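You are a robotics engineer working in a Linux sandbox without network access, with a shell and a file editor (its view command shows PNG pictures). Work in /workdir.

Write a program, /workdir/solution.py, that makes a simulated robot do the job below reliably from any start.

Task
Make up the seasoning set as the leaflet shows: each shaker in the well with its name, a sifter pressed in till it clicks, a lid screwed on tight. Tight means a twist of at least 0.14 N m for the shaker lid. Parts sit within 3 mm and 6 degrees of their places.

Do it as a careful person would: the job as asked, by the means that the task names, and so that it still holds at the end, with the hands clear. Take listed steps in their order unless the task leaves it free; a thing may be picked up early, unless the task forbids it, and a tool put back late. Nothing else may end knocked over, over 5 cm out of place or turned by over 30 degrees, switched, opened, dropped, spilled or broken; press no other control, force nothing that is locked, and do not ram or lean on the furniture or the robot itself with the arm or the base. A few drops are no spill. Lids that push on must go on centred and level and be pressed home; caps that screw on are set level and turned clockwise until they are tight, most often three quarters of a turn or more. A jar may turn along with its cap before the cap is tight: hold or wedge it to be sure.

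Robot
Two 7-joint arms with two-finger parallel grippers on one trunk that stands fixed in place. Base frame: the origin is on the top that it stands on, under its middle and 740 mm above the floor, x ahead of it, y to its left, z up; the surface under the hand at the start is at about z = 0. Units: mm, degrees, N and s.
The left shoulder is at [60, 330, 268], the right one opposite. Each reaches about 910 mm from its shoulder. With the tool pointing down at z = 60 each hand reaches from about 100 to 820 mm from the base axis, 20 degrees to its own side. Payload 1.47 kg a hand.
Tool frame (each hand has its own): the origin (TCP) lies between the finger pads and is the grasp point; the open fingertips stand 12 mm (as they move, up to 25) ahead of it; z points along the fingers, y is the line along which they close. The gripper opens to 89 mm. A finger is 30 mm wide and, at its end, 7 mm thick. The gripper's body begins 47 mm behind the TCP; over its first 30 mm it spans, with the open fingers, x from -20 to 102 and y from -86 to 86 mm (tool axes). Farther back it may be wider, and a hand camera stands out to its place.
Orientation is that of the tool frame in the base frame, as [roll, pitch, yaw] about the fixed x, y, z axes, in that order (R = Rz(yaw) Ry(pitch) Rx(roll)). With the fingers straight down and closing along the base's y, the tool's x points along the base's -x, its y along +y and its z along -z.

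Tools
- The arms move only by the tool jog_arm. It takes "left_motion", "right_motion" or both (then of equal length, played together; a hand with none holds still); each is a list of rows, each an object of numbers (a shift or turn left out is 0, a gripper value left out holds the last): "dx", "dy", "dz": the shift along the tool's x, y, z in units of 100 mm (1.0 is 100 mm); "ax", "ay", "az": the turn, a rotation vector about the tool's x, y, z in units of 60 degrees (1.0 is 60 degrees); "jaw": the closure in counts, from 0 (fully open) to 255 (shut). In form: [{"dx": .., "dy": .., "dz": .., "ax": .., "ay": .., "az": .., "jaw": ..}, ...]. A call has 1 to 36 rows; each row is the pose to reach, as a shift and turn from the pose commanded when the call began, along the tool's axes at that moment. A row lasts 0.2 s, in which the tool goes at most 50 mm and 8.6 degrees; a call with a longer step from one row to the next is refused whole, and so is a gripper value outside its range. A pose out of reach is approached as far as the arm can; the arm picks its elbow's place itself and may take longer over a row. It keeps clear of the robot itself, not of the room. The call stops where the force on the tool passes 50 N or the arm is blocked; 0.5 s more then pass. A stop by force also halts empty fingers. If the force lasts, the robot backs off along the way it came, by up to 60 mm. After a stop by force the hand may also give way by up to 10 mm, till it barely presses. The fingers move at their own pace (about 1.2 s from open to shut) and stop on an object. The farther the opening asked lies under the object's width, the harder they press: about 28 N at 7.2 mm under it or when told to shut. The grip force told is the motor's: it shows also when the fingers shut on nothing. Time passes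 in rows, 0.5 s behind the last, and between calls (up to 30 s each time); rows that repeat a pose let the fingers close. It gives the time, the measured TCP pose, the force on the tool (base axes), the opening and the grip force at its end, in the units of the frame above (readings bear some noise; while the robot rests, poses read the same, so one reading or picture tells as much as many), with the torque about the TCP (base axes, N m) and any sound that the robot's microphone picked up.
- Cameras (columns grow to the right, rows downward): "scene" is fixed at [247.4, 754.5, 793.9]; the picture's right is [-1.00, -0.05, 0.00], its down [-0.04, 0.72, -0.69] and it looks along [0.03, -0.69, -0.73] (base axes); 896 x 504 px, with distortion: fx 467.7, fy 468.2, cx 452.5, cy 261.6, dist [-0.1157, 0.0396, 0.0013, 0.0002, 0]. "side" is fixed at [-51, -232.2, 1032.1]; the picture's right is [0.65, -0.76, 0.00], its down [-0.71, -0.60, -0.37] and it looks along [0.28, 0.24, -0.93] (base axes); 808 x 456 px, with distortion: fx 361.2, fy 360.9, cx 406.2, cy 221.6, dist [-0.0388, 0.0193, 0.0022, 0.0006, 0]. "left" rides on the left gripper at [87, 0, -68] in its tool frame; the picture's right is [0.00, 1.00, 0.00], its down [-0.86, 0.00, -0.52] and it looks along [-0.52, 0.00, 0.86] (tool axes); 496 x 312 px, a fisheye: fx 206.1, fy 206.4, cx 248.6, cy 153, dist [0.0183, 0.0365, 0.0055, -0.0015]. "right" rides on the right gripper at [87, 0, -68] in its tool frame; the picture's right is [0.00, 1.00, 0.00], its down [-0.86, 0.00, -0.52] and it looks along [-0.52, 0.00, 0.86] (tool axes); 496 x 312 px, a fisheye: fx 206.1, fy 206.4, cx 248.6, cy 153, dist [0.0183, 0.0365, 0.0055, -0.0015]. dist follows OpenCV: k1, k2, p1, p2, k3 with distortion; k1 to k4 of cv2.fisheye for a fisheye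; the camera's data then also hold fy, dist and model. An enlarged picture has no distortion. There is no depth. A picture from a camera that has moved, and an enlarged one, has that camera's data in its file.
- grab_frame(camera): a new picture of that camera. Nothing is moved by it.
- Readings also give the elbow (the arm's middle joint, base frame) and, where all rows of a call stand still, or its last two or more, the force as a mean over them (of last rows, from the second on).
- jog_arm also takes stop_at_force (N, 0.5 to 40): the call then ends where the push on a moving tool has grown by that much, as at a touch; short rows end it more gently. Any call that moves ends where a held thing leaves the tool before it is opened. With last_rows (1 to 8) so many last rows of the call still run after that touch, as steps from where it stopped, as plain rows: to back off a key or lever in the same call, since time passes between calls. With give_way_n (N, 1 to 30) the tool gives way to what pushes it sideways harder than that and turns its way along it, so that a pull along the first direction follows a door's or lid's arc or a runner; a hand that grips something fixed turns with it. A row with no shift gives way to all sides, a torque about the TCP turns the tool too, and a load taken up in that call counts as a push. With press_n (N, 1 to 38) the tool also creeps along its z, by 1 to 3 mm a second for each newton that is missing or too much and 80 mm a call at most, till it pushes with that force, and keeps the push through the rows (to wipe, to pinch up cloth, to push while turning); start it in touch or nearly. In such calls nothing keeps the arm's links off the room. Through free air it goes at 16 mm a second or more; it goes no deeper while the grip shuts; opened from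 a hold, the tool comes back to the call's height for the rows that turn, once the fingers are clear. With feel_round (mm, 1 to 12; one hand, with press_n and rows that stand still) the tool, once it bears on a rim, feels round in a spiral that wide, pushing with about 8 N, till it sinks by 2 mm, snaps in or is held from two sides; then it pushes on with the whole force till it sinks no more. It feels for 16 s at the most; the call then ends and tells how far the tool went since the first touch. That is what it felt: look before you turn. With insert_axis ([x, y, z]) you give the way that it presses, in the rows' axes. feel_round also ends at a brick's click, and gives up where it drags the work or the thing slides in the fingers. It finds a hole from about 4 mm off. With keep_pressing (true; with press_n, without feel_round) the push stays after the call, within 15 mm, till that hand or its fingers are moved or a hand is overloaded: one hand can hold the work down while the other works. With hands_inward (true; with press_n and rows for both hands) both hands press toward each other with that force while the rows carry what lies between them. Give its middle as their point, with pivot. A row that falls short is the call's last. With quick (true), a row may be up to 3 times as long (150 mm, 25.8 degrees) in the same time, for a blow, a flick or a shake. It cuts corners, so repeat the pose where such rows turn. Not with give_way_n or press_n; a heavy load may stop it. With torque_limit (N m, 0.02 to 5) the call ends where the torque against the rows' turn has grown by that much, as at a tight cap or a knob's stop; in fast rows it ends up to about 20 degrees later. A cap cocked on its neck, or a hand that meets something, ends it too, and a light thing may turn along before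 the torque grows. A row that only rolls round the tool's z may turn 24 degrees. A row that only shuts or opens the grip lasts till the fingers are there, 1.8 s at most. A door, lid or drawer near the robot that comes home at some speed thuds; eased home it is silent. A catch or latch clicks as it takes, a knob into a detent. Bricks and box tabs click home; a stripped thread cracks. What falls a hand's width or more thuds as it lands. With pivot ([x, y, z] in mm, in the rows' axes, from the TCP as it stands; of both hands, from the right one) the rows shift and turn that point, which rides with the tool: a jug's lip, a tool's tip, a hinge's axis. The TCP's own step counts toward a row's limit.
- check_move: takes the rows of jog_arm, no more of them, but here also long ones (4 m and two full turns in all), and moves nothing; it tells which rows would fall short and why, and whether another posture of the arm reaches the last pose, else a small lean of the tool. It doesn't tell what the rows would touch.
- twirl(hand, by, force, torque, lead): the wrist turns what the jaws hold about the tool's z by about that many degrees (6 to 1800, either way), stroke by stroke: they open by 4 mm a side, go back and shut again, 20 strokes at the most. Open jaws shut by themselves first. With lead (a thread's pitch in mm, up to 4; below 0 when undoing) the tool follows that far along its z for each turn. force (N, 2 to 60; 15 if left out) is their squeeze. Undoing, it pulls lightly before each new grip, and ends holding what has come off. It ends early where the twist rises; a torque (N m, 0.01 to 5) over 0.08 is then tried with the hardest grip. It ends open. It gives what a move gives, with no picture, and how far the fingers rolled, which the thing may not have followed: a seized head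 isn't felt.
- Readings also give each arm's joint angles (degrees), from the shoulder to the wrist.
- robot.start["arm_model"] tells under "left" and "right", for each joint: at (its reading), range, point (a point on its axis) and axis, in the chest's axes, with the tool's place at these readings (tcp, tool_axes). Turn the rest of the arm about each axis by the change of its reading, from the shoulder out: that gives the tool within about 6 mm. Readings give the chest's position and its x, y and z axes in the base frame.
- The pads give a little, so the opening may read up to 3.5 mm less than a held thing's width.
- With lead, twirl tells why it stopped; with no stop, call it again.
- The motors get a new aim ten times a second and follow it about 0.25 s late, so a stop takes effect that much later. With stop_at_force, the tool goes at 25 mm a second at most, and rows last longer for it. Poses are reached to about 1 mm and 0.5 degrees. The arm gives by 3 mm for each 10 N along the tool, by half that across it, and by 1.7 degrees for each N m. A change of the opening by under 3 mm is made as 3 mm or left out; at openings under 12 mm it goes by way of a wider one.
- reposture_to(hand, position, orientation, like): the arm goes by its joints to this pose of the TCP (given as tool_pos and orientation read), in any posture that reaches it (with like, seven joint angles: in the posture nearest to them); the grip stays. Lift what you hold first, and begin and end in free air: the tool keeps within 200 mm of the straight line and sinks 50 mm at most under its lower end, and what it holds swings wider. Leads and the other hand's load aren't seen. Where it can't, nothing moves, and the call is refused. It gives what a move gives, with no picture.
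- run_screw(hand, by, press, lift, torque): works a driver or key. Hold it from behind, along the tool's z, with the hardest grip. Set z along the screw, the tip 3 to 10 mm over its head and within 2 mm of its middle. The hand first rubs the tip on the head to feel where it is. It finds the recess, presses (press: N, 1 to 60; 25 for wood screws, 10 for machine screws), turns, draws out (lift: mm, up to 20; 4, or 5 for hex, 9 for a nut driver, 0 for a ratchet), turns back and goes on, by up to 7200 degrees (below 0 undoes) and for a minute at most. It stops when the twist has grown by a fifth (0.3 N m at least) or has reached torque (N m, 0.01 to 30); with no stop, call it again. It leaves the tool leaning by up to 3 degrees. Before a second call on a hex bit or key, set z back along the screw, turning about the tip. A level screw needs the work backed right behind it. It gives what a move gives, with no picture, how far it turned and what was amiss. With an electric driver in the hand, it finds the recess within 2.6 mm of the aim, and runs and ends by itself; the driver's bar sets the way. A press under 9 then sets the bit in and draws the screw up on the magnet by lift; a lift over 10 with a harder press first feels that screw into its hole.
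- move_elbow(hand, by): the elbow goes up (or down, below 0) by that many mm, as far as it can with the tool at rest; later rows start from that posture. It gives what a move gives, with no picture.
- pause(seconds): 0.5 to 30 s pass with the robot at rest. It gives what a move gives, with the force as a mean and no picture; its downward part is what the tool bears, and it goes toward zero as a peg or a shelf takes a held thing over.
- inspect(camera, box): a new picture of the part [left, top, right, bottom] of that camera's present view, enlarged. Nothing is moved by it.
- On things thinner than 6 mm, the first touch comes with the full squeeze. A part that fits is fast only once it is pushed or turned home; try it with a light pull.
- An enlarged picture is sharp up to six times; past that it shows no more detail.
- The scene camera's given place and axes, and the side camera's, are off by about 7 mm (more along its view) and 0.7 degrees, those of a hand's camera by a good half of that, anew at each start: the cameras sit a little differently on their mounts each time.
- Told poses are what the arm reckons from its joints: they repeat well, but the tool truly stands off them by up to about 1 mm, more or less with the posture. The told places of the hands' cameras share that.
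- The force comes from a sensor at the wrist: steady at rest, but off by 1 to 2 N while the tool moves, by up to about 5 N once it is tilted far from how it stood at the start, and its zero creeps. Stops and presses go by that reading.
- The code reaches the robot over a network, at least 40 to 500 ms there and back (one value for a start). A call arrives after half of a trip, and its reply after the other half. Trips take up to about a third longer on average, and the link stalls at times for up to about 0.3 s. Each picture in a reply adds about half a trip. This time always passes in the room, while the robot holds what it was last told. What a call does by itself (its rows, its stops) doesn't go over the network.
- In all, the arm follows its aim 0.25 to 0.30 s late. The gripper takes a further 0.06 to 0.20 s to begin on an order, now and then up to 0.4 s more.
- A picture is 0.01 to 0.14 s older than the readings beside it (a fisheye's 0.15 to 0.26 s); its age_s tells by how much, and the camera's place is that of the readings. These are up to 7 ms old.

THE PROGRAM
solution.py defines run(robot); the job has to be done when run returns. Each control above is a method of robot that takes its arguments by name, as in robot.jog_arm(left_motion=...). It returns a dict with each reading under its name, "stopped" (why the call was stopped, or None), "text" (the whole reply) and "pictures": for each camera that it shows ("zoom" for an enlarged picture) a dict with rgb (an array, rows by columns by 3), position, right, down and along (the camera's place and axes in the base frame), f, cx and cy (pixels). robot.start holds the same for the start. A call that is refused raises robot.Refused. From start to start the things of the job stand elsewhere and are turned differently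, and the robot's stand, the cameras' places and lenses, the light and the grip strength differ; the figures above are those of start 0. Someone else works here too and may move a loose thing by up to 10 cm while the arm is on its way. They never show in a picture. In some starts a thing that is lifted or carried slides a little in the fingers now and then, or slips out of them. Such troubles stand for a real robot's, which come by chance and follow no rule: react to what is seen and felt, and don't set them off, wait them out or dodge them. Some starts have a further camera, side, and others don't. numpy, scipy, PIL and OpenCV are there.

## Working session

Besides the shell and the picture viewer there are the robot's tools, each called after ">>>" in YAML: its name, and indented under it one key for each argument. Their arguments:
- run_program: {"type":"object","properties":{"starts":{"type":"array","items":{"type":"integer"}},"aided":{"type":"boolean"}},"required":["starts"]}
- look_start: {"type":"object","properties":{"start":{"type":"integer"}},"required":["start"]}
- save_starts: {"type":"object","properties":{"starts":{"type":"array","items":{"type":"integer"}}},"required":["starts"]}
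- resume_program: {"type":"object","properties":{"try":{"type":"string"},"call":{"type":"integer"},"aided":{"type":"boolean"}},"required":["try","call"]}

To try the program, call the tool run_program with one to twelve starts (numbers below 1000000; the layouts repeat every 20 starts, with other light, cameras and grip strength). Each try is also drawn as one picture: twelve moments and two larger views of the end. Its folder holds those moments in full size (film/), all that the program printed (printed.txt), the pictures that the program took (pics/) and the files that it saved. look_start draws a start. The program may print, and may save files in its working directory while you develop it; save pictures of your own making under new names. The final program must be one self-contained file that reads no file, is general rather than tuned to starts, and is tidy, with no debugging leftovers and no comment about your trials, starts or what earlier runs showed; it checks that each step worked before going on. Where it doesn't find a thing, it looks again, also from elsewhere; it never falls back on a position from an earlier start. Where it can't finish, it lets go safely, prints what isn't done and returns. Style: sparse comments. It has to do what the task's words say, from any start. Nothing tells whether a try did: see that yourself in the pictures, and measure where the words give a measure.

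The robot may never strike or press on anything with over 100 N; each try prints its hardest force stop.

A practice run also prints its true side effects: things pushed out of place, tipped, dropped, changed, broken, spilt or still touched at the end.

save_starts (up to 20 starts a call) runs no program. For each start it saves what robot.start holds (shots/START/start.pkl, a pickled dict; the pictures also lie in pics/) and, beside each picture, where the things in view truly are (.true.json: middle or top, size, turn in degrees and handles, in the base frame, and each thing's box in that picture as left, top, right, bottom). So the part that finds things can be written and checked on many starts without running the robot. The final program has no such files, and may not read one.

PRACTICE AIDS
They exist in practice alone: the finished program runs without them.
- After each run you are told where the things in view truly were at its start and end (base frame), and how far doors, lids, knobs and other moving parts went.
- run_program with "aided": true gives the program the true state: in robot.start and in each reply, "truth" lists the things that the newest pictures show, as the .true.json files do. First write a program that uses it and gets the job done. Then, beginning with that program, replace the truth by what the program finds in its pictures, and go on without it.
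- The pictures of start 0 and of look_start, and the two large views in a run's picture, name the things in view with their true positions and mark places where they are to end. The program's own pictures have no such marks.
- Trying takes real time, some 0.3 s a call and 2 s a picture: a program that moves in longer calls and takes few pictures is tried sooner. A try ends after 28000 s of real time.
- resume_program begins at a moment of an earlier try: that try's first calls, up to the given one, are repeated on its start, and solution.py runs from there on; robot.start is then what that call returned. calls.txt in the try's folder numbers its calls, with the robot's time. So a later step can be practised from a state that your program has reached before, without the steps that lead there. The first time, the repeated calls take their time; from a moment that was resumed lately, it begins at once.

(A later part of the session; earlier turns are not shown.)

```bash
cd /workdir/dev && cat p3_fit.py p4_find.py
```

```text
# ---------------------------------------------------------------- fitting things to pictures

# How the tints fall across a border, from its inner to its outer side; 1 is a clear border.
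GREY, LIGHT, PALE, HOLE, BOARD, ANY = (0, 4, 0), (4, 0, 0), (2, 3, 0), (-3, 0, 0), (3, -1, 8), (0, 0, 0)
BORDER = np.dtype([('at', 'f4', 3), ('out', 'f4', 3), ('face', 'f4', 3), ('key', 'f4', 3), ('room', 'f4'), ('exact', '?')])


def straight(a, b, out, face, key, room, step, exact=True):
    """A border from a to b on a face; room is how far its two sides keep their looks."""
    count = max(round(np.linalg.norm(np.subtract(b, a)) / step), 1)
    return np.array([(a + np.subtract(b, a) * (i + 0.5) / count, out, face, key, room, exact)
                     for i in range(count)], BORDER)


def circle(x, y, z, radius, key, room, count, slope=0):
    """A round border; with a slope it counts only on the side that is near the camera (or far, below 0)."""
    outs = rz(np.arange(count) * 2 * np.pi / count)[:, :, 0]
    return np.array([((x, y, z) + radius * out, out, unit(UP + slope * out), key, room, True) for out in outs], BORDER)


def hoop(z, radius, end, room, count):
    """The end of a round wall, as seen on that wall."""
    borders = circle(0, 0, z, radius, ANY, room, count)
    borders['face'], borders['out'] = borders['out'], end * UP
    return borders


def rectangle(x, y, z, length, width, key, room, step, corner=2):
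    sides = []
    for turn, (a, b) in zip(rz(np.arange(4) * np.pi / 2), [(length / 2, width / 2), (width / 2, length / 2)] * 2):
        sides.append(straight(turn @ (a, corner - b, z) + (x, y, 0), turn @ (a, b - corner, z) + (x, y, 0),
                              turn[:, 0], UP, key, room, step))
    return np.concatenate(sides)


def turned(borders, R):
    borders = borders.copy()
    for field in ('at', 'out', 'face'):
        borders[field] = borders[field] @ R.T
    return borders


def shaker_borders():
    front, side = np.array([1, 0, 0]), np.array([0, 1, 0])
    face = [straight((x, -15, z), (x, 15, z), out * UP, front, PALE, room, 4.5)
            for x, z, out, room in ((21.2, 10.2, 1, 3), (21.2, -1.9, -1, 3), (20.5, 15.8, -1, 4), (20.6, -30.6, 1, 3))]
    for s in (-1, 1):
        face += [straight((21.3, 16.05 * s, -1), (21.3, 16.05 * s, 9), s * side, front, PALE, 2, 3.4),
                 straight((20.5, 20 * s, -28), (20.5, 20 * s, 14), -s * side, front, PALE, 6, 8, False),
                 straight((0, 16.5 * s, 26), (0, 16.5 * s, 35), s * side, front, GREY, 6, 4, False)]
    face.append(straight((20, -17, 22), (20, 17, 22), front, UP, GREY, 6, 5, False))
    return np.concatenate([turned(np.concatenate(face), yawed(90 * k)) for k in range(4)]
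                          + [circle(0, 0, 35.9, 17, PALE, 2, 24), circle(0, 0, 35.3, 13.65, np.negative(LIGHT), 2, 20)])


SIFTER_HOLES = np.concatenate([circle(x, y, 5.5, 1.8, HOLE, 1.8, 10)
                               for x, y, _ in [(0, 0, 0), *8 * rz(np.arange(6) * np.pi / 3)[:, :, 0]]])
BORDERS = {
    'shaker': shaker_borders(),
    'lid': np.concatenate([circle(0, 0, 10, 19.65, ANY, 4, 48), hoop(9.1, 20.55, 1, 4, 48), hoop(-10, 20.7, -1, 4, 24),
                           turned(circle(0, 0, 10, 20.7, ANY, 3, 36), FLIP), turned(circle(0, 0, 10, 18.3, ANY, 2, 36), FLIP)]),
    'sifter': np.concatenate([circle(0, 0, 5.5, 16.4, ANY, 4, 36), hoop(1.5, 16.87, -1, 2, 24), SIFTER_HOLES, turned(SIFTER_HOLES, FLIP),
                              turned(circle(0, 0, -1.5, 16.8, ANY, 3, 36), FLIP), turned(circle(0, 0, 5.5, 12.6, ANY, 2, 24), FLIP)]),
    'lid board': rectangle(0, 0, 5, 220, 220, BOARD, 12, 10, 14),
    'shaker board': rectangle(0, 0, 5, 190, 190, BOARD, 12, 10, 14),
    'leaflet': np.concatenate([straight((-205, -2, -148.5), (205, -2, -148.5), -UP, (0, -1, 0), GREY, 16, 8)] + [
        straight((210 * s, -2, -145), (210 * s, -2, 30), (s, 0, 0), (0, -1, 0), GREY, 16, 8) for s in (-1, 1)]),
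    'block': np.concatenate([rectangle(0, 0, 15, 304, 96, PALE, 12, 6)]
                            + [rectangle(x, WELL_Y, 15, WELL_WIDTH, WELL_WIDTH, np.negative(LIGHT), 12, 5) for x in WELL_X]),
}

# Caps in the fingers lie in shadow and in front of anything; so does a sifter in its shaker.
CLOSE_BORDERS = {
    'shaker': BORDERS['shaker'],
    'neck': np.concatenate([circle(0, 0, 0, 13.4, ANY, 2, 48), circle(0, 0, 0, 17, ANY, 2, 48)]),
    'lid': np.concatenate([circle(0, 0, 10, 19.65, ANY, 3, 72), circle(0, 0, -10, 20.7, ANY, 4, 48, 50),
                           circle(0, 0, 8.9, 20.5, ANY, 1, 32, 50)]),
    'sifter': np.concatenate([circle(0, 0, 5.5, 16.25, ANY, 3, 48, -3.5), circle(0, 0, 1.5, 16.87, ANY, 2, 24, 50), SIFTER_HOLES]),
}


def clearness(fall, key):
    clear = sum(fall[..., k] * key[..., k] for k in range(3))
    return clear if key.any(-1).all() else np.where(key.any(-1), clear, 4 * np.linalg.norm(fall, axis=-1))


def agreement(borders, views, p, R, blur):
    """For many poses, how well the pictures show borders where a thing would have them, give or take blur mm."""
    blur = min(blur, borders['room'].max())
    step = borders['out'] * np.minimum(blur, borders['room'])[:, None]
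    sides = np.concatenate([borders['at'] - step, borders['at'] + step]).astype(np.float32)
    sides = np.c_[sides, np.ones(len(sides), np.float32)]
    total = np.zeros(len(p))
    for view in views:
        near = view.inside(view.project(p), -np.linalg.norm(step + borders['at'], axis=1).max() * view.scale(p.mean(0)))
        if not near.any():
            continue
        away = p[near] - view.position
        poses = (view.matrix @ np.concatenate([R[near], away[..., None]], 2)).astype(np.float32)
        u, v, depth = (poses[:, k] @ sides.T for k in range(3))
        depth = np.maximum(depth, 1)
        tints = sample(view.tinted, np.stack([u / depth, v / depth], -1), 0.45 * blur * view.scale(p[near].mean(0)))
        clear = clearness(tints[:, :len(borders)] - tints[:, len(borders):], borders['key'])
        eye = -np.einsum('nij,ni->nj', R[near], away).astype(np.float32)
        shown = (eye @ borders['face'].T - (borders['at'] * borders['face']).sum(1)) / np.linalg.norm(eye, axis=1)[:, None]
        total[near] += np.nansum(np.clip(3 * shown - 0.3, 0, 1) * (clear / (1 + np.abs(clear)) - 0.15), 1)
    return total / len(borders)


def search(thing, views, spread, blurs, borders=None, count=200, axes=np.eye(3)):
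    """Moves a thing to where it agrees best with the pictures; spread is in mm and degrees, along the axes."""
    borders = BORDERS[thing.kind] if borders is None else borders
    random = np.random.default_rng(0)
    mean, root = np.zeros(6), np.diag(np.array(spread, float)) @ np.kron(np.eye(2), axes.T)
    for blur in blurs:
        tries = mean + random.standard_normal((count, len(root))) @ root
        tries[0] = mean
        score = agreement(borders, views, thing.p + tries[:, :3], rv(tries[:, 3:]) @ thing.R, blur)
        best = tries[np.argsort(-score)[:count // 12]]
        root = np.vstack([(best - best.mean(0)) * 1.1 / np.sqrt(len(best)), 0.3 * np.linalg.qr(root)[1]])
        mean = best[:len(best) // 2].mean(0)
    found = thing.moved(thing.p + mean[:3], rv(mean[3:]) @ thing.R)
    found.score = score.max()
    return found


def sightings(view, thing, reach, blockers=(), borders=None):
    """Where a thing's borders lie in a picture, within reach mm: points, pixels, directions across, and clearness."""
    borders = BORDERS[thing.kind] if borders is None else borders
    points = thing.place(borders['at'])
    facing_us = (unit(view.position - points) * (borders['face'] @ thing.R.T)).sum(1)
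    keep = borders['exact'] & (facing_us > 0.2) & view.sees(points, blockers)
    borders, points = borders[keep], points[keep]
    at, scale = view.project(points), view.scale(thing.p)
    along = unit(view.project(points + np.cross(borders['face'], borders['out']) @ thing.R.T) - at)
    across = view.project(points + borders['out'] @ thing.R.T) - at
    across -= along * (across * along).sum(1, keepdims=True)
    span = np.maximum(np.minimum(reach * scale, 0.7 * borders['room'] * np.linalg.norm(across, axis=1)), 2.0)
    across = unit(across)
    sigma = max(reach * scale / 8, 1.0)
    ticks = np.linspace(-1, 1, 21)
    line = at[:, None] + across[:, None] * (span[:, None] * ticks)[..., None]
    inner, outer = (sum(sample(view.colours, line + (side * across + shift * along)[:, None] * sigma, sigma)
                        for shift in (-2, 0, 2)) for side in (-1.2, 1.2))
    fall = 3 * (inner - outer) / np.mean(inner + outer, 1, keepdims=True) @ TINTS.T
    clear = np.nan_to_num(clearness(fall, borders['key'][:, None]))
    peaks = (clear[:, 1:-1] >= clear[:, 2:]) & (clear[:, 1:-1] > clear[:, :-2])
    best = (clear[:, 1:-1] * peaks * np.exp(-ticks[1:-1] ** 2)).argmax(1)
    row = np.arange(len(best))
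    a, b, c = (clear[row, best + k] for k in range(3))
    offset = (ticks[best + 1] + 0.1 * np.clip((a - c) / (2 * (a - 2 * b + c) - 1e-9), -1, 1)) * span
    return borders['at'], at + across * offset[:, None], across / scale, np.clip(2 * b - 0.2, 0, 1) * peaks[row, best]


def misfit(view, thing, seen):
    local, pixels, across, _ = seen
    return ((view.project(thing.place(local)) - pixels) * across).sum(1)


def solve(misfits, weights, start, spread, tolerance):
    """Robust least squares, with each unknown held near zero by its spread."""
    x, spread = np.array(start, float), np.array(spread, float)
    free = np.flatnonzero(spread)
    for _ in range(5):
        r = misfits(x)
        J = np.array([(misfits(x + 0.01 * np.eye(len(x))[k]) - r) / 0.01 for k in free]).T.reshape(len(r), len(free))
        w = weights / (1 + (r / tolerance) ** 2) ** 2 / 0.4 ** 2
        hold = 1 / spread[free] ** 2
        x[free] -= np.linalg.solve(J.T * w @ J + np.diag(hold), J.T * w @ r + hold * x[free])
    return x


def fit(thing, views, spread, reaches=(2.5, 1.5, 1.0), blockers=(), borders=None, axes=np.eye(3)):
    """Lays a thing's borders onto those in the pictures. Its match is the share of them that is found in place."""
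    def posed(x):
        return thing.moved(thing.p + axes @ x[:3], rv(axes @ x[3:]) @ thing.R)

    def misfits(x):
        return np.concatenate([misfit(view, posed(x), s) for view, s in zip(views, seen)])

    x = np.zeros(6)
    for reach in reaches:
        seen = [sightings(view, posed(x), reach, blockers, borders) for view in views]
        weights = np.concatenate([s[3] for s in seen])
        x = solve(misfits, weights, x, spread, 0.6 * reach)
    found = posed(x)
    found.score = thing.score
    found.match = (weights * np.exp(-(misfits(x) / (0.6 * min(reach, 1))) ** 2)).sum() / max(len(weights), 20)
    return found


def calibrate(arm, views, block):
    """Finds how a hand's camera sits on its mount from several pictures of the block; gives the block's place."""
    def misfits(x):
        arm.mount = x[:6]
        posed = [block.moved(block.p + x[6:9] + slack[:3], yawed(x[9]) @ block.R @ rv(slack[3:])) for slack in x[10:].reshape(-1, 6)]
        return np.concatenate([misfit(*each) for each in zip(views, posed, seen)])

    seen, matches = [], []
    for view in views:
        alone = search(block, [view], (6, 6, 5, 0, 0, 1.5), (8, 6, 4, 3, 2, 1.5))
        alone = fit(alone, [view], (9, 9, 9, 1, 1, 3), (3, 2, 1.2))
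        seen.append(sightings(view, alone, 1.2))
        matches.append(alone.match)
    # Besides the mount and the block, each picture has a little slack: the arm stands off its told poses.
    spread = (3, 3, 3, 0.35, 0.35, 0.35, 20, 20, 0, 5) + (0.4, 0.4, 0.4, 1, 0.15, 0.04) * len(views)
    x = np.r_[arm.mount, np.zeros(len(spread) - 6)]
    for tolerance in (20, 3, 1):
        x = solve(misfits, np.concatenate([s[3] * (match > 0.5) for s, match in zip(seen, matches)]), x, spread, tolerance)
    arm.mount = x[:6]
    block = block.moved(block.p + x[6:9], yawed(x[9]) @ block.R)
    block.match = np.median(matches)
    return block
# ---------------------------------------------------------------- finding things

LIKELY = 0.45  # the score from which a part seen from afar is worth a look


def turns_of(*steps):
    """Turns for pairs of a tilt and the step between the directions to which a thing leans."""
    return np.array([yawed(a) @ rv([0, tilt, 0]) for tilt, step in steps for a in np.arange(0, 360 if tilt else 90, step)])


def floor_under(places, supports):
    """The height of what lies under each place."""
    floor = np.zeros(places.shape[:-1])
    for thing in supports:
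        inside = box_distance((places - thing.p[:2]) @ thing.R[:2, :2], thing.half[:2]) < -4
        floor = np.maximum(floor, inside * (thing.p[2] + thing.half[2]))
    return floor


def rest_heights(kind, places, turns, supports):
    """For each turn and place, how high a thing's middle is when it lies there."""
    outlines = Thing(kind, (0, 0, 0)).outline(step=18) @ turns.transpose(0, 2, 1)
    supports = [t for t in supports if t.distance(np.c_[places, np.full(len(places), t.p[2])]).min() < 40]
    return np.array([(floor_under(places[:, None] + points[:, :2], supports) - points[:, 2]).max(1) for points in outlines])


def peaks(borders, views, places, turns, heights, blur, count, apart):
    """The best poses, some way apart, out of all places and turns."""
    heights = np.broadcast_to(heights, (len(turns), len(places)))
    score = np.stack([agreement(borders, views, np.c_[places, z], np.tile(R, (len(places), 1, 1)), blur)
                      for R, z in zip(turns, heights)], 1)
    best, found = score.max(1), []
    while len(found) < count and best.max() > -np.inf:
        k = best.argmax()
        turn = score[k].argmax()
        found.append((at_height(places[k], heights[turn, k]), turns[turn]))
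        best[np.linalg.norm(places - places[k], axis=1) < apart] = -np.inf
    return found


def grid(low, high, step):
    return np.stack(np.meshgrid(*(np.arange(a, b + step / 2, step) for a, b in zip(low, high))), -1).reshape(-1, 2).astype(float)


def find_large(kind, views, low, high):
    """The block, a board or the leaflet, somewhere between two corners."""
    lean = rv([-LEAFLET_LEAN * (kind == 'leaflet'), 0, 0])
    yaws = np.arange(0, 90, 7.5) if 'board' in kind else np.arange(-135, -44, 5)
    turns, height = rz(np.radians(yaws)) @ lean, SIZE[kind][2] / 2 * lean[2, 2]
    borders = BORDERS[kind][::len(BORDERS[kind]) // 40]
    tries = [search(Thing(kind, p, R), views, (8, 8, 0, 0, 0, 3), (12, 8, 6, 4, 3), count=120)
             for p, R in peaks(borders, views, grid(low, high, 14), turns, height, 12, 3, 30)]
    return fit(max(tries, key=lambda t: t.score), views, (6, 6, 0, 0, 0, 3), (4, 3))


def settle_shaker(shaker, views):
    shaker = search(shaker, views, (4, 4, 4, 9, 9, 9), (5, 4, 3.5, 3, 2.5), BORDERS['shaker'][::2], 150)
    shaker = search(shaker, views, (1.5, 1.5, 1.5, 4, 4, 4), (2.5, 2, 1.5, 1.5), count=120)
    shaker = fit(shaker, views, (2, 2, 2, 4, 4, 4))
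    shaker.score += shaker.match
    return shaker


def liveliest(views, places, share):
    """The places around which the pictures look least like plain wood."""
    ball = 20 * unit(lattice((-1, -1, -1), (1, 1, 1), 1)) + np.c_[places, np.full(len(places), 40)][:, None]
    spread = np.array([sample(view.tinted, view.project(ball), 2 * view.scale(ball.mean((0, 1))))[..., 1].std(1) for view in views])
    mean = np.nansum(spread, 0) / (np.isfinite(spread).sum(0) + 0.3)
    return places[mean >= np.quantile(mean, 1 - share)]


def distinct(things, least, apart):
    kept = []
    for thing in sorted(things, key=lambda t: -t.score):
        if thing.score > least and all(np.linalg.norm(thing.p - other.p) > apart for other in kept):
            kept.append(thing)
    return kept


def find_shakers(views, places, count, supports):
    turns = turns_of((0, 18), (25, 60), (50, 40), (72, 30), (90, 20), (180, 30))
    broad = BORDERS['shaker'][BORDERS['shaker']['room'] > 2][::2]
    places = liveliest(views, places, min(500 / len(places), 1))
    starts = peaks(broad, views, places, turns, rest_heights('shaker', places, turns, supports), 5, count, 16)
    return distinct([settle_shaker(Thing('shaker', p, R), views) for p, R in starts], LIKELY, 40)


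def lettering(view, thing, middle, right, up, width, height):
    """The dark print in a field on a thing, cut to its extent; None where the field is not in sight."""
    u, v = np.meshgrid(np.linspace(-0.5, 0.5, 160), np.linspace(0.5, -0.5, 48))
    points = thing.place(middle + u[..., None] * width * np.array(right) + v[..., None] * height * np.array(up))
    if not view.sees(points).all():
        return None
    light = sample(view.tinted, view.project(points), 0.7)[..., 0]
    return cut(cv2.morphologyEx(light, cv2.MORPH_BLACKHAT, np.ones((23, 13))))


def cut(ink):
    ink = np.clip(ink / (np.percentile(ink, 95) + 1e-6), 0, 1)
    rows = np.flatnonzero(np.percentile(ink, 85, 1) > 0.45)
    if len(rows) < 5:
        return np.zeros(64 * 12)
    ink = ink[rows[0]:rows[-1] + 1].astype(np.float32)
    columns = np.flatnonzero(ink.max(0) > 0.28)
    ink = cv2.resize(ink[:, columns[0]:columns[-1] + 1], (64, 12), interpolation=cv2.INTER_AREA)
    ink = cv2.GaussianBlur(ink, (0, 0), 0.9).ravel()
    return unit(ink - ink.mean())


def written(word):
    letters = [cv2.putText(np.zeros((90, 70), np.uint8), letter, (10, 70), cv2.FONT_HERSHEY_SIMPLEX, 2, 255, 8)
               for letter in word.upper()]
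    return cut(np.hstack([np.pad(letter[:, letter.any(0)], ((0, 0), (3, 3))) for letter in letters]))


WORDS = np.array([written(word) for word in SPICES])


def spice_read(likeness):
    """The name that some print is clearly most like, or None."""
    second, first = np.sort(likeness)[-2:]
    return SPICES[likeness.argmax()] if first > max(second + 0.15, 0.4) else None


def read_label(shaker, views):
    """The name on the labels in sight."""
    total, weight = np.zeros(len(SPICES)), 1e-6
    for view, turn in itertools.product(views, rz(np.arange(4) * np.pi / 2)):
        side = shaker.moved(shaker.p, shaker.R @ turn)
        shown = unit(view.position - side.place([21, 0, 4])) @ side.R[:, 0]
        inks = [lettering(view, side, (21.2, y, 4.15 + z), (0, 1, 0), UP, 29.5, 9.5)
                for y in (0, -1, 1) for z in (0, -1, 1, -2, 2) if shown > 0.25]
        readings = [WORDS @ ink for ink in inks if ink is not None]
        if readings:
            total, weight = total + shown ** 2 * max(readings, key=max), weight + shown ** 2
    return spice_read(total / weight)


def read_wells(block, views):
    """The number of the well for each spice."""
    wells = {}
    for well, x in enumerate(WELL_X):
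        inks = [lettering(view, block, (x, -30, 15), (1, 0, 0), (0, 1, 0), 66, 22) for view in views]
        likeness = np.mean([WORDS @ ink for ink in inks if ink is not None] or np.zeros((1, len(SPICES))), 0)
        wells[spice_read(likeness)] = well
    if set(wells) != set(SPICES):
        raise Trouble('the names on the block are not readable')
    return wells


DISC = circle(0, 0, 0, 18.5, GREY, 7, 20)


CAP_TURNS = {'sifter': [turns_of((0, 90), (25, 45), (55, 30)), turns_of((125, 30), (155, 45), (180, 360))],
             'lid': [turns_of((0, 90), (25, 45), (50, 30)), turns_of((90, 15)), turns_of((130, 30), (155, 45), (180, 360))]}


def spun(sifter, views):
    """A sifter, turned so that its holes lie on those in the pictures."""
    R = sifter.R @ rz(np.radians(np.arange(0, 60, 3.0)))
    return sifter.moved(sifter.p, R[agreement(BORDERS['sifter'], views, np.tile(sifter.p, (len(R), 1)), R, 1.8).argmax()])


def settle_cap(cap, views):
    broad = BORDERS[cap.kind][BORDERS[cap.kind]['room'] >= 2]
    cap = search(cap, views, (2, 2, 3, 8, 8, 8), (3, 2.5, 2, 1.5, 1.2), broad, 150)
    cap = search(spun(cap, views) if cap.kind == 'sifter' else cap, views, (1, 1, 1, 3, 3, 3), (1.8, 1.2, 0.8), count=120)
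    cap = fit(cap, views, (3, 3, 3, 8, 8, 8), (1.5, 1))
    cap.score = 2 * cap.score / len(views) + cap.match
    return cap


def right_way_up(lid, views):
    """A lid's two ends have the same outline, but its top is smooth and its inside fluted."""
    shown = [unit(view.position - lid.p) @ lid.R[:, 2] * view.inside(view.project(lid.p)) for view in views]
    view, shown = max(zip(views, shown), key=lambda pair: abs(pair[1]))
    rings = np.multiply.outer((11, 13, 15, 16.5), rz(np.arange(90) * np.pi / 45)[:, :, 0]) + np.sign(shown) * lid.half[2] * UP
    light = sample(view.tinted, view.project(lid.place(rings)), 0.5 * view.scale(lid.p))[..., 0]
    smooth = np.abs(light - (np.roll(light, 2, 1) + np.roll(light, -2, 1)) / 2).mean() < 0.02
    if abs(shown) < 0.3 or smooth == (shown > 0):
        return lid
    other = lid.moved(lid.p, lid.R @ FLIP)
    other.score = lid.score
    return fit(other, views, (3, 3, 3, 8, 8, 8), (1.5, 1))


def find_cap(views, places, supports, solids, *guesses):
    """The likeliest lid or sifter at one of some places, whichever way up it lies."""
    found = [settle_cap(Thing(guess.kind, guess.p, guess.R), views) for guess in guesses]
    for kind, families in CAP_TURNS.items():
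        broad = BORDERS[kind][BORDERS[kind]['room'] >= 2]
        for turns in families:
            starts = peaks(broad, views, places, turns, rest_heights(kind, places, turns, supports), 2.5, 2, 6)
            found += [settle_cap(Thing(kind, p, R), views) for p, R in starts]
    for cap in found:
        cap.score -= max(abs(gap(cap.outline(step=10), supports + solids + [TABLE])) - 4, 0) / 15
    return max(found, key=lambda cap: cap.score)


def askew(seat, views):
    """Likely poses of a cap that has fallen on a shaker's neck and hangs in or on it."""
    turns = (turns_of((14, 30), (30, 20))[:, None] @ rz(np.radians([0, 15, 30, 45]))).reshape(-1, 3, 3)
    places = grid(seat.p[:2] - 7.5, seat.p[:2] + 7.5, 1.5)
    return [Thing(seat.kind, *pose) for pose in peaks(BORDERS[seat.kind], views, places, turns, seat.p[2] + 4, 2, 4, 3)]


def find_caps(views, places, count, supports, solids):
    heights, found = floor_under(places, supports) + np.array([[11], [21]]), []
    for top, _ in peaks(DISC, views, places, [np.eye(3)] * 2, heights, 6, count, 25):
        top = search(Thing('lid', top), views, (3, 3, 4, 0, 0, 0), (6, 4, 3), DISC, 100).p
        showing = [view for view in views if view.sees(top + DISC['at'], supports + solids).mean() > 0.6]
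        found += [find_cap(showing, grid(top[:2] - 9, top[:2] + 9, 3), supports, solids)] if showing else []
    return distinct(found, LIKELY, 25)


def laid_flat(thing, views):
    """A thing that nearly stands on one of its ends is made to."""
    if (7 if thing.kind == 'lid' else 4) < thing.tilt < 173:
        return thing
    flat = thing.moved(thing.p, yawed(thing.yaw) @ (FLIP if thing.tilt > 90 else np.eye(3)))
    for floor in (0, BOARD_TOP, SIZE['block'][2]):
        if abs(thing.p[2] - thing.half[2] - floor) < 5:
            flat.p[2] = floor + thing.half[2]
    return fit(flat, views, (2, 2, 0.3, 0, 0, 2), (1.5, 1))


def see_level(thing, view, reach):
    """Fits a thing whose height and tilt are known."""
    borders, holes = CLOSE_BORDERS[thing.kind], thing.kind == 'sifter'
    places = thing.p[:2] + grid((-reach, -reach), (reach, reach), 0.8 if holes else 0.4)
    turns = thing.R @ rz(np.radians(np.arange(0, 60 if holes else 1, 6)))
    starts = peaks(SIFTER_HOLES if holes else borders, [view], places, turns, thing.p[2], 1.2 if holes else 0.5, 4, 1.5)
    return max((fit(thing.moved(*start), [view], (2, 2, 0, 0, 0, 4 * holes), (1, 0.6, 0.5, 0.4), borders=borders) for start in starts),
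               key=lambda t: t.match)


def see_held(held, view, axes):
    """Where a thing sits between the fingers, in which it may have slid or swung; axes are the tool's."""
    borders, spread = CLOSE_BORDERS[held.kind], np.array([3, 1.2, 3, 0.3, 6, 0])
    spin = np.array([0, 0, 0, 0, 0, 3 if held.kind == 'sifter' else 0.3])
    starts = [see_level(held, view, 5)] if held.kind in ROUND else []
    for shift in (0, 4.5, -4.5):
        near = search(held.moved(held.p + shift * axes[:, 0]), [view], spread, (3, 3, 2.5, 2, 1.5), borders[borders['room'] >= 2], 250, axes)
        near = spun(near, [view]) if held.kind == 'sifter' else near
        near = search(near, [view], spread / 3 + spin, (1.8, 1.5, 1, 0.7, 0.5), borders, 200, axes)
        far = near.place([0, 0, near.half[2]]) - near.half[0] * axes[:, 0]
        for turn in rv(np.outer(np.linspace(-6, 6, 9 if held.kind == 'lid' else 3), axes[:, 1])):
            starts.append(near.moved(far + turn @ (near.p - far), turn @ near.R))
    return max((fit(start, [view], 2 * spread + spin + 0.3, (1, 0.6, 0.5, 0.4), borders=borders, axes=axes) for start in starts),
               key=lambda t: t.match)
```

```bash
cd /workdir/dev && cat p5_plan.py
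```

```text
# ---------------------------------------------------------------- choosing poses

Grasp = namedtuple('Grasp', 'arm load width opening final')
Rest = namedtuple('Rest', 'released tilt fall')

# Where the pads meet a thing: its width there, height over its middle, offset along the tool's x, depth behind the fingertips.
PLUG_WIDTH = 26.6
STRAIGHT_CONTACT = {'shaker': (42, 10, 0, 12), 'sifter': (34, 3.5, 0, 4), 'lid': (42, 2.5, 0, 7.5)}
OTHER_CONTACTS = {'shaker': [(42, height, 0, depth) for height in (10, 0) for depth in (12, 7)],
                  'sifter': [(34, 3.5, x, 3.3) for x in (0, 8, -8)] + [(PLUG_WIDTH, -2, x, 2) for x in (0, 13.5, -13.5)],
                  'lid': [(42, height, x, 6) for height in (3, -3) for x in (0, 8, -8)]}
ENDWISE_DEPTHS = {'shaker': (12, 7), 'sifter': (), 'lid': (-3,)}
APPROACH, LIFT, STEEPEST = 65.0, 45.0, 61.0
STROKE = 170  # how far the hand swings round as it tightens a lid
ENTRY = {'shaker': 20.0, 'sifter': 7.0, 'lid': 16.0}  # how far over its seat a part first meets what takes it

# The tilts at which a thing can lie, with how far off them and how high it may be let go, and the cost of going on from there.
LEEWAY = {'shaker': {0: 3, 90: 15}, 'sifter': {0: 81, 180: 20}, 'lid': {0: 25, 90: 10, 180: 20}}
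FALL = {'shaker': 0.5, 'sifter': 14, 'lid': 3}
REGRASP = {0: 18, 90: 65, 180: 115}


def post(x, y, radius, low, high):
    return Thing('post', (x, y, (low + high) / 2), size=(2 * radius, 2 * radius, high - low))


def cheapest(options, more):
    """Yields (cost, option) by rising cost; options come with a first cost, and more adds the rest when needed."""
    heap = [(cost, k, False, option) for k, (cost, option) in enumerate(options)]
    heapq.heapify(heap)
    while heap and heap[0][0] < np.inf:
        cost, k, whole, option = heapq.heappop(heap)
        if whole:
            yield cost, option
        else:
            heapq.heappush(heap, (cost + more(*option), k, True, option))


def squeeze(room, least, ample):
    """The cost of passing near something."""
    return np.inf if room < least else 8 * max((ample - room) / (ample - least), 0) ** 2


def holding(thing, load):
    """The tool's pose when it holds a thing that way."""
    R = thing.R @ load.R.T
    return thing.p - R @ load.p, R


def slant(R):
    return np.degrees(np.arccos(np.clip(-R[2, 2], -1, 1)))


def rests(load, width):
    """Ways to let go of a held thing on the table, each with its cost."""
    def lowest(points):
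        return (points @ turns[:, 2].T).min(0)

    pitches = np.arange(-60, 68, 2.5)
    turns = facing(0, pitches)
    bottom = lowest(load.outline(step=7))
    fall = np.maximum(bottom - np.minimum(lowest(HAND_BODY) - 6, lowest(hand_points(width)) - 0.5), 0)
    tilts = np.degrees(np.arccos(np.clip(turns[:, 2] @ load.R[:, 2], -1, 1)))
    for tilt, leeway in LEEWAY[load.kind].items():
        off = np.abs(tilts - tilt)
        cost = np.where((off <= leeway) & (fall <= FALL[load.kind]), off / 3 + fall + (pitches / 30) ** 2, np.inf)
        k = cost.argmin()
        if cost[k] < np.inf:
            height = turns[k, 2] @ load.p - bottom[k] + fall[k]
            yield REGRASP[tilt] + cost[k], Rest(load.moved(height * UP, turns[k] @ load.R), tilt, fall[k])


def toppled(rest):
    """The thing, once it has come to lie."""
    thing = rest.released
    lean = lean_of(thing.R[:, 2])
    lying = thing.moved(thing.p, rv(rest.tilt * unit(lean) - lean) @ thing.R)
    lying.p[2] += thing.outline()[:, 2].min() - rest.fall - lying.outline()[:, 2].min()
    return lying


@functools.cache
def loads(kind):
    """The ways to hold a thing: the cost of what has to follow, its pose in the tool's frame, and its width there."""
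    def between_pads(R, width, height, aside, depth):
        return Thing(kind, (aside, 0, tip_reach(width) - depth) - height * R[:, 2], R), width

    others = [between_pads(ry(np.radians(swing)) @ FLIP, *contact)
              for swing in (*range(-170, 181, 10), -125, 145) for contact in OTHER_CONTACTS[kind]]
    others += [between_pads(rv([roll, 0, 0]), SIZE[kind][2], 0, 0, depth) for roll in (90, -90) for depth in ENDWISE_DEPTHS[kind]]
    found = [(0, *between_pads(FLIP, *STRAIGHT_CONTACT[kind]))]
    for load, width in others:
        flange = Thing('post', load.place([0, 0, 3.5]), load.R, (34, 34, 4))
        cost = min((cost for cost, _ in rests(load, width)), default=np.inf)
        if cost < np.inf and (width != PLUG_WIDTH or gap(hand_points(width), [flange]) > 0.5):
            found.append((cost + 3 + (load.p[2] - tip_reach(width)) / 4 + abs(load.p[0]) / 8, load, width))
    return [(cost, load.moved(load.p, load.R @ yawed(roll)), width)
            for cost, load, width in found for roll in range(0, 360, 15 if kind in ROUND else 90)]


def grasps(thing, around, supports, onward, dislike, limit):
    """Ways to take a thing, the best first; for each arm, around holds its obstacles and onward its cost at the well."""
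    def more(arm, load, width, opening, _):
        p, R = holding(thing, load)
        cost = squeeze(gap(hand_points(width) @ R.T + p, supports), 1.5, 4.5) + squeeze(gap(HAND_BODY @ R.T + p, supports), 4, 12)
        if cost == np.inf:
            return cost
        hand = hand_points(opening) @ R.T
        for point in (p, p - 0.5 * APPROACH * R[:, 2], p - APPROACH * R[:, 2], p + LIFT * UP):
            room = gap(hand + point, around[arm])
            if room < -2:
                return np.inf
            cost += squeeze(room, 2.5, 12) / 2 if room > 2.5 else 150 - 10 * room  # a graze is the last resort
        return cost + arm.chain.strain((p - APPROACH * R[:, 2], R), (p, R), (p + LIFT * UP, R)) + dislike(arm, p, R)

    options = []
    for arm, (cost, load, width) in itertools.product(around, loads(thing.kind)):
        lean, final = slant(thing.R @ load.R.T), not cost and onward[arm] < REGRASP[0]
        first = (onward[arm] if final else cost or REGRASP[0]) + (lean / 25) ** 2
        if lean < STEEPEST and first < limit:
            options += [(first + extra, Grasp(arm, load, width, min(width + play, OPEN), final)) for play, extra in ((20, 0), (9, 3))]
    return cheapest(options, more)


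def approaches(arm, load, width, seat, obstacles, dislike):
    """Ways to bring a held part to its seat, the best first: a pose beside the seat, one over it and one in it."""
    def more(*run):
        (beside, R), _, (home, _) = run
        cost = 3 * squeeze(gap(shape @ R.T + beside, obstacles), 10, 22) + dislike(home, R) / 4
        cost += squeeze(min(gap(HAND_BODY @ R.T + home + rise * UP, obstacles) for rise in (0, LIFT)), 8, 25)
        cost += arm.chain.strain(*run) if cost < np.inf else 0
        if load.kind == 'lid' and cost < np.inf:
            swept = HAND_BODY @ (rz(np.radians(np.arange(0, -STROKE, -15))) @ R).transpose(0, 2, 1) + home
            cost += squeeze(gap(swept.reshape(-1, 3), obstacles), 5, 20)
            cost += max(arm.chain.roll(arm.chain.easiest(home, R)) - 15, 0) / 4
        return cost

    shape, options = np.vstack([hand_points(width), load.outline()]), []
    step, rises = (15, [25]) if load.kind in ROUND else (90, [25, 75])
    for turn, rise in itertools.product(range(0, 360, step), rises):
        p, R = holding(seat.moved(seat.p, yawed(turn) @ seat.R), load)
        over = p + (ENTRY[load.kind] + rise) * UP
        options.append((6 * (R[:, 0] @ seat.R[:, 0]) ** 2 + rise / 25, ((over - 50 * R[:, 0], R), (over, R), (p + 6 * UP, R))))
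    return cheapest(options, more)


def viewpoints(arm, target, distance, obstacles, wish):
    """Poses from which the hand's camera looks at a thing; wish rates a heading."""
    def more(p, R):
        cost = arm.chain.strain((p, R))
        if cost < np.inf:
            hidden = np.any([t.hides(points, p + R @ CAMERA_AT) for t in obstacles if t.kind != 'post'], 0)
            cost += squeeze(gap(hand @ R.T + p, obstacles), CLEARANCE + 2, 35) + 20 * hidden.mean()
        return cost

    hand, points, options = hand_points(max(arm.width, AJAR)), target.outline(step=25), []
    points = points[points[:, 2] >= target.p[2]]
    for heading, pitch, further in itertools.product(range(-180, 180, 15), (0, -20, 20), (0, 50, 110)):
        R = facing(heading, pitch)
        p = target.p - R @ (CAMERA_AT + (distance + further) * CAMERA_AXES[2])
        edge_on = (1 - abs(target.R[:, 2] @ R @ CAMERA_AXES[2])) * (target.kind in ROUND)
        options.append((wish(heading) + abs(pitch) / 5 + further / 20 + 20 * edge_on ** 2, (p, R)))
    return cheapest(options, more)


def resting_places(arm, taker, boards, obstacles):
    """Where and how the held thing can be put down for an arm to take it again: upright if the grip allows it."""
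    def more(thing, *_):
        p, R = holding(thing, arm.load)
        ends = (p + LIFT * UP, p, p - APPROACH * R[:, 2])
        cost = squeeze(gap(HAND_BODY @ R.T + p, [TABLE, *boards]), 5, 14)
        cost += sum(squeeze(gap(hand @ R.T + point, obstacles), 12, 30) for point in ends)
        return cost if cost == np.inf else cost + arm.chain.strain(*[(point, R) for point in ends])

    hand, spots = hand_points(arm.width + 11), grid((170, -330), (440, 560), 15)
    edge = np.min([box_distance(((spots - b.p[:2]) @ b.R[:2, :2]), b.half[:2]) for b in boards] + [np.full(len(spots), 99)], 0)
    spots = np.c_[spots, floor_under(spots, boards)]
    room = np.min([t.distance(spots + 20 * UP) for t in obstacles], 0)
    cost = np.linalg.norm(spots[:, :2] - arm.p[:2], axis=1) / 80 + (np.clip(90 - room, 0, None) / 15) ** 2
    for each in {arm, taker}:
        cost += np.clip(np.abs(np.linalg.norm((spots - each.chain.shoulder)[:, :2], axis=1) - 430) - 130, 0, None) / 8
    options = []
    for first, (thing, tilt, fall) in rests(arm.load, arm.width):
        reach = np.abs(thing.outline()[:, :2]).max() + 14 + fall
        fits = np.flatnonzero((np.abs(edge) > reach) & (room > reach + 10))
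        ranks = np.unique((len(fits) * np.linspace(0, 0.95, 50) ** 3).astype(int))[:len(fits)]
        options += [(first + cost[k], Rest(thing.moved(spots[k] + thing.p, yawed(yaw) @ thing.R), tilt, fall))
                    for k in fits[np.argsort(cost[fits])[ranks]] for yaw in range(0, 360, 30)]
    return cheapest(options, more)
```

```bash
cd /workdir/dev && sed -n 1,270p p6_job.py
```

```text
# ---------------------------------------------------------------- the job

KINDS = ('shaker', 'sifter', 'lid')
SEAT = {'shaker': NECK_TOP - 36, 'sifter': SIFTER_TOP - 5.5, 'lid': LID_TOP - 10}  # heights of the middle, when home
PROUD = {'shaker': 3.5, 'sifter': 4.0, 'lid': 10.0}  # how far over its seat it may stand when it is let go
REST = {'left': ((330, 560, 300), 30), 'right': ((440, -300, 300), 20)}

# The survey: the camera's place and heading, with the hand high over everything.
STATIONS = {'left': ((300, -30, -90), (460, 130, 0), (330, 130, 0), (300, 230, -90), (460, 430, 0), (300, 620, 90)),
            'right': ((300, -380, -90), (480, -200, 0), (330, -130, 0), (280, 50, 90))}
HALVES = ((90, 0, 270, 200), (226, 0, 406, 200))
SURVEY_HEIGHT = 295.0
AREAS = {'left': ((90, 110), (540, 680)), 'right': ((0, -440), (520, 170)), 'all': ((0, -440), (580, 700))}
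POLE = [post(0, 0, 56, 0, 110), post(0, 0, 30, 110, 1000)]
ROOM = [Thing('wall', (300, -590, 500), size=(2000, 200, 1000)), Thing('corner', (620, -507, 130), yawed(45), (340, 300, 260))]
FAULTS = (Trouble, ArithmeticError, LookupError, ValueError)


def toward(wanted, latitude=8):
    return lambda heading: abs(wrap(heading - wanted)) / latitude


class Job:
    def __init__(self, robot):
        readings = dict(robot.start)
        self.left, self.right = self.arms = [Arm(robot, side, readings) for side in ('left', 'right')]
        self.fixtures = POLE + ROOM + [post(*arm.chain.shoulder[:2], 66, 0, 340) for arm in self.arms]
        self.unseen = [Thing('unseen', (650, 150, 135), size=(560, 1400, 270)), Thing('unseen', (300, 150, 50), size=(700, 1400, 100))]
        self.block, self.boards, self.wells = None, [], {}
        self.stacks = {spice: [] for spice in SPICES}
        self.loose, self.doubts = [], []  # parts that lie about, and what may be such a part
        self.lost, self.swept, self.blanks = None, False, []
        self.active = self.left
        self.failures = []  # the tool's poses at which something came to nothing
        self.snags = {spice: [] for spice in SPICES}  # the arm of each failed try at a well
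        self.setbacks = 0

    # ---- what is where

    def other(self, arm):
        return self.left if arm is self.right else self.right

    def seat(self, spice, kind):
        return Thing(kind, self.block.place([WELL_X[self.wells[spice]], WELL_Y, SEAT[kind] - self.block.half[2]]), self.block.R)

    def placed(self):
        return [self.seat(spice, kind) for spice, stack in self.stacks.items() for kind in stack]

    def obstacles(self, arm, but=None):
        other = self.other(arm)
        things = self.fixtures + self.unseen + self.loose
        things += [Thing('post', other.chain.shoulder, rv([90, 0, 0]), (120, 120, 250)), post(*REST[other.side][0][:2], 110, 270, 700)]
        things += [] if self.block is None else [self.block, *self.placed()]
        return [t for t in things if t is not but]

    def unknown(self, things):
        """Leaves out the things in whose place something is known to be."""
        known = self.obstacles(self.left)
        return [thing for thing in things if all(t.distance(thing.p) > (8 if t in self.loose else 0) for t in known)]

    def lose(self, place, *likely):
        self.lost, self.doubts = place, list(likely)

    def waiting(self, kind):
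        """The spices that are ready for a part of this kind."""
        return [spice for spice, stack in self.stacks.items() if len(stack) == KINDS.index(kind)]

    def seat_under(self, part, slack):
        """The spice whose free seat lies under a part, if any."""
        return next((spice for spice in self.waiting(part.kind)
                     if np.linalg.norm((part.p - self.seat(spice, part.kind).p)[:2]) < slack), None)

    # ---- moving and looking

    def park(self, arm):
        place, heading = REST[arm.side]
        if np.linalg.norm(arm.p - place) > 10:
            arm.travel(place, facing(heading), self.obstacles(arm) + self.boards + [TABLE], square=True)

    def go(self, arm, p, R, onward=()):
        self.park(self.other(arm))
        self.active = arm
        arm.travel(p, R, self.obstacles(arm) + self.boards + [TABLE], onward)

    def first_reached(self, options, reach):
        """Goes to the first of some options that the arm gets to; neighbours are alike, so ever more are left out."""
        reason = 'there is no pose for it'
        for k, (_, option) in zip(range(56), options):
            try:
                if k in (0, 1, 2, 3, 5, 8, 13, 21, 34, 55):
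                    reach(*option)
                    return option
            except Shifted:
                raise
            except Trouble as trouble:
                reason = trouble
        raise Trouble(reason)

    def look(self, arm, target, distance, margin, wish):
        options = viewpoints(arm, target, distance, self.obstacles(arm, target) + [TABLE], wish)
        self.first_reached(options, lambda p, R: self.go(arm, p, R))
        if arm.load is None and arm.width < AJAR - 12:
            arm.grip(AJAR)
        return arm.picture(target.outline(margin))

    def look_round(self, arm, target, distance, margin):
        """Two pictures of a thing from different sides; after a setback they are taken from new ones."""
        outward = bearing(target.p - arm.chain.shoulder) + (-45, 45, 0, -90, 90)[self.setbacks % 5]
        first = self.look(arm, target, distance, margin, toward(outward, 20))
        before = heading_and_lean(arm.R)[0]
        return [first, self.look(arm, target, distance, margin, lambda h: abs(abs(wrap(h - before)) - 90) / 8)]

    def sweep(self, arm):
        views, shift = [], yawed(137 * self.setbacks)[:, 0] * 30 * bool(self.setbacks)
        for x, y, heading in STATIONS[arm.side]:
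            R = facing(heading)
            try:
                self.go(arm, at_height((x, y, 0) + shift - R @ CAMERA_AT, SURVEY_HEIGHT), R)
                views += [arm.zoom(box) for box in HALVES]
            except Trouble as trouble:
                print('left out a viewpoint:', trouble)
        return views

    def study_block(self, arm):
        """Learns how the hand's camera sits, from pictures of the block."""
        views = [self.look(arm, self.block, 345, 16, toward(heading))
                 for heading in ((90, 0, -90) if arm is self.left else (0, 90, 150))]
        heading = -110 if arm is self.left else 110
        for x in (-85, 85):
            end = Thing('end', self.block.place([x, 0, 15]), self.block.R, (130, 100, 2))
            views.append(self.look(arm, end, 235, 16, toward(heading)))
            heading = heading_and_lean(arm.R)[0]
        self.block = calibrate(arm, views, self.block)
        if self.block.match < 0.5:
            raise Trouble('the block is not seen clearly')
        return views

    def find_layout(self):
        """Finds the block and learns how the cameras sit; gives the pictures of each arm's side."""
        left = self.sweep(self.left)
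        self.block = find_large('block', left, (130, -50), (450, 320))
        views = self.study_block(self.left)
        self.wells = read_wells(self.block, views)
        right = self.sweep(self.right)
        self.study_block(self.right)
        return left, right

    def survey(self):
        left, right = self.find_layout()
        leaflet = find_large('leaflet', left, (380, -100), (720, 420))
        if leaflet.match < 0.15:
            raise Trouble('the leaflet is not found')
        behind = yawed(leaflet.yaw)
        self.unseen = [leaflet, Thing('wall', leaflet.p + behind @ (0, 200, 0), behind, (2000, 200, 2000))]
        boards = [find_large('shaker board', left, (130, 230), (470, 620)), find_large('lid board', right, (130, -370), (470, 0))]
        self.boards = [board for board in boards if board.score > 0.6]
        found = self.detect('shaker', left, AREAS['left'], 10) + self.detect('lid', right, AREAS['right'], 14)
        for kind in KINDS:
            self.loose += [t for t in found if t.kind == kind][:len(SPICES)]

    def detect(self, kind, views, area, count):
        """Shakers, or caps of both kinds, that are not yet known of; the likeliest first."""
        supports, solids = self.boards + [self.block], self.fixtures + self.placed() + self.loose
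        places = grid(*area, 8 if kind == 'shaker' else 6)
        spots = np.c_[places, floor_under(places, supports) + 10]
        places = places[np.min([t.distance(spots) for t in self.obstacles(self.left)], 0) > 6]
        found = find_shakers(views, places, count, supports) if kind == 'shaker' else find_caps(views, places, count, supports, solids)
        for thing in found:
            thing.score -= 0.2 * sum(np.linalg.norm(thing.p - blank) < 25 for blank in self.blanks)
        return self.unknown(sorted(found, key=lambda thing: -thing.score))

    def best_placed(self, target, distance):
        """The arm that can look at a thing most freely."""
        def cost(arm):
            options = viewpoints(arm, target, distance, self.obstacles(arm, target) + [TABLE], lambda heading: 0)
            return next(itertools.islice(options, 15, None), (np.inf,))[0] + (arm is not self.active)

        return min(self.arms, key=cost)

    def seek(self, kind):
        """Looks for a part round the place where it was lost, or else everywhere."""
        around, self.lost = self.lost, None
        self.swept = around is None
        if around is not None:
            area = Thing('area', at_height(around, 20), size=(260, 260, 2))
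            views = self.look_round(self.best_placed(area, 340), area, 340, 20)
            self.doubts = self.detect(kind, views, (area.p[:2] - 175, area.p[:2] + 175), 14)[:3]
        else:
            views = self.sweep(self.left) + self.sweep(self.right)
            self.doubts = self.detect(kind, views, AREAS['all'], 30)[:4] + [self.on_seat(spice, kind) for spice in self.waiting(kind)]

    def examine(self, arm, part):
        """Finds a part's pose exactly, and reads a shaker's name."""
        self.doubts = [t for t in self.doubts if t is not part]
        views = self.look_round(arm or self.best_placed(part, 215), part, 215, 20)
        if part in self.loose:
            self.loose.remove(part)
            self.lose(part.p)
        supports, solids = self.boards + [self.block], self.placed() + self.loose
        if part.name == 'seat':
            supports, solids = [post(*part.p[:2], 60, -10, part.p[2] - part.half[2])], []
        if part.kind == 'shaker':
            found = find_shakers(views, grid(part.p[:2] - 16, part.p[:2] + 16, 8), 3, supports)
            found = distinct(found + [settle_shaker(Thing('shaker', part.p, part.R), views)], 0.55, 40)
        elif part.name == 'seat' and (level := see_level(part, views[0], 6)).match > 0.6:
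            found = [Thing(part.kind, level.p, level.R)]
        else:
            guesses = askew(part, views) if part.name == 'seat' else []
            found = [find_cap(views, grid(part.p[:2] - 18, part.p[:2] + 18, 3), supports, solids + self.fixtures, part, *guesses)]
            found = [right_way_up(t, views) if t.kind == 'lid' else t for t in found if t.score > 0.7]
        found = [fit(t, views, (2, 2, 2, 4, 4, 4), (1.5, 1), solids) for t in found[:1]]
        if not found or found[0].match < 0.4 or any(t.distance(found[0].p) < 0 for t in self.placed() if t.kind == found[0].kind):
            self.blanks.append(part.p)
            raise Trouble(f'the {part.kind} is not where it was thought to be')
        thing = laid_flat(found[0], views)
        self.loose = [t for t in self.loose if t.distance(thing.p) > 0] + [thing]
        if thing.kind == 'shaker':
            spice = read_label(thing, views)
            if spice not in self.waiting('shaker'):
                self.failures.append((part.p, np.eye(3)))
                raise Trouble('a shaker\'s label is not readable')
            thing.name = spice
        return thing

    # ---- taking and putting down

    def destination(self, thing):
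        if thing.name in SPICES:
            return thing.name
        return min(self.waiting(thing.kind), key=lambda spice: len(self.snags[spice]) // TRIES)

    def disfavour(self, p, R):
        return sum((4 + 8 * (np.linalg.norm(rotvec(R.T @ tried)) < 25)) * (np.linalg.norm(p - place) < 30)
                   for place, tried in self.failures)

    def onward(self, thing):
        """How much worse than the other each arm would do at putting a part in its place."""
        def cost(arm):
            options = approaches(arm, load, width, self.seat(spice, thing.kind), self.obstacles(arm, thing), self.disfavour)
            return next(options, (999,))[0] + 3 * self.snags[spice].count(arm)

        spice, (_, load, width) = self.destination(thing), loads(thing.kind)[0]
        costs = {arm: cost(arm) for arm in self.arms}
        return {arm: costs[arm] - min(costs.values()) for arm in self.arms}

    def grasps(self, thing, onward, limit=np.inf):
        return grasps(thing, {arm: self.obstacles(arm, thing) for arm in self.arms}, self.boards + [TABLE], onward,
                      lambda arm, p, R: 1.5 * (arm is not self.active) + self.disfavour(p, R), limit)

    def fetch(self, kind, part, arm=None):
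        """Has a close look at a part and takes it."""
        def reach(arm, load, width, opening, _):
            p, R = holding(part, load)
            self.go(arm, p - APPROACH * R[:, 2], R, [(p, R), (p + LIFT * UP, R)])
            arm.grip(opening)

        part = self.examine(arm, part)
        if part.kind != kind:
            raise Trouble(f'what might have been a {kind} is a {part.kind}')
        grasp = self.first_reached(self.grasps(part, self.onward(part)), reach)
        arm = grasp.arm
        view = arm.picture(part.outline(10))
        seen = search(part, [view], (1.5, 1.5, 0, 0, 0, 0), (3, 2, 1.5), count=100)
        self.loose.remove(part)
        seen = fit(seen, [view], (2, 2, 0.3, 0, 0, 0), (1.5, 1), self.loose)
        self.lose(part.p, part)
        if seen.match < (0.4 if kind in ROUND else 0.3):
            self.failures.append(holding(part, grasp.load))
            raise Trouble(f'the {part.name} has been moved')
        if kind == 'sifter' and (spice := self.seat_under(seen, 4)) and seen.p[2] < SEAT[kind] + 4:
```

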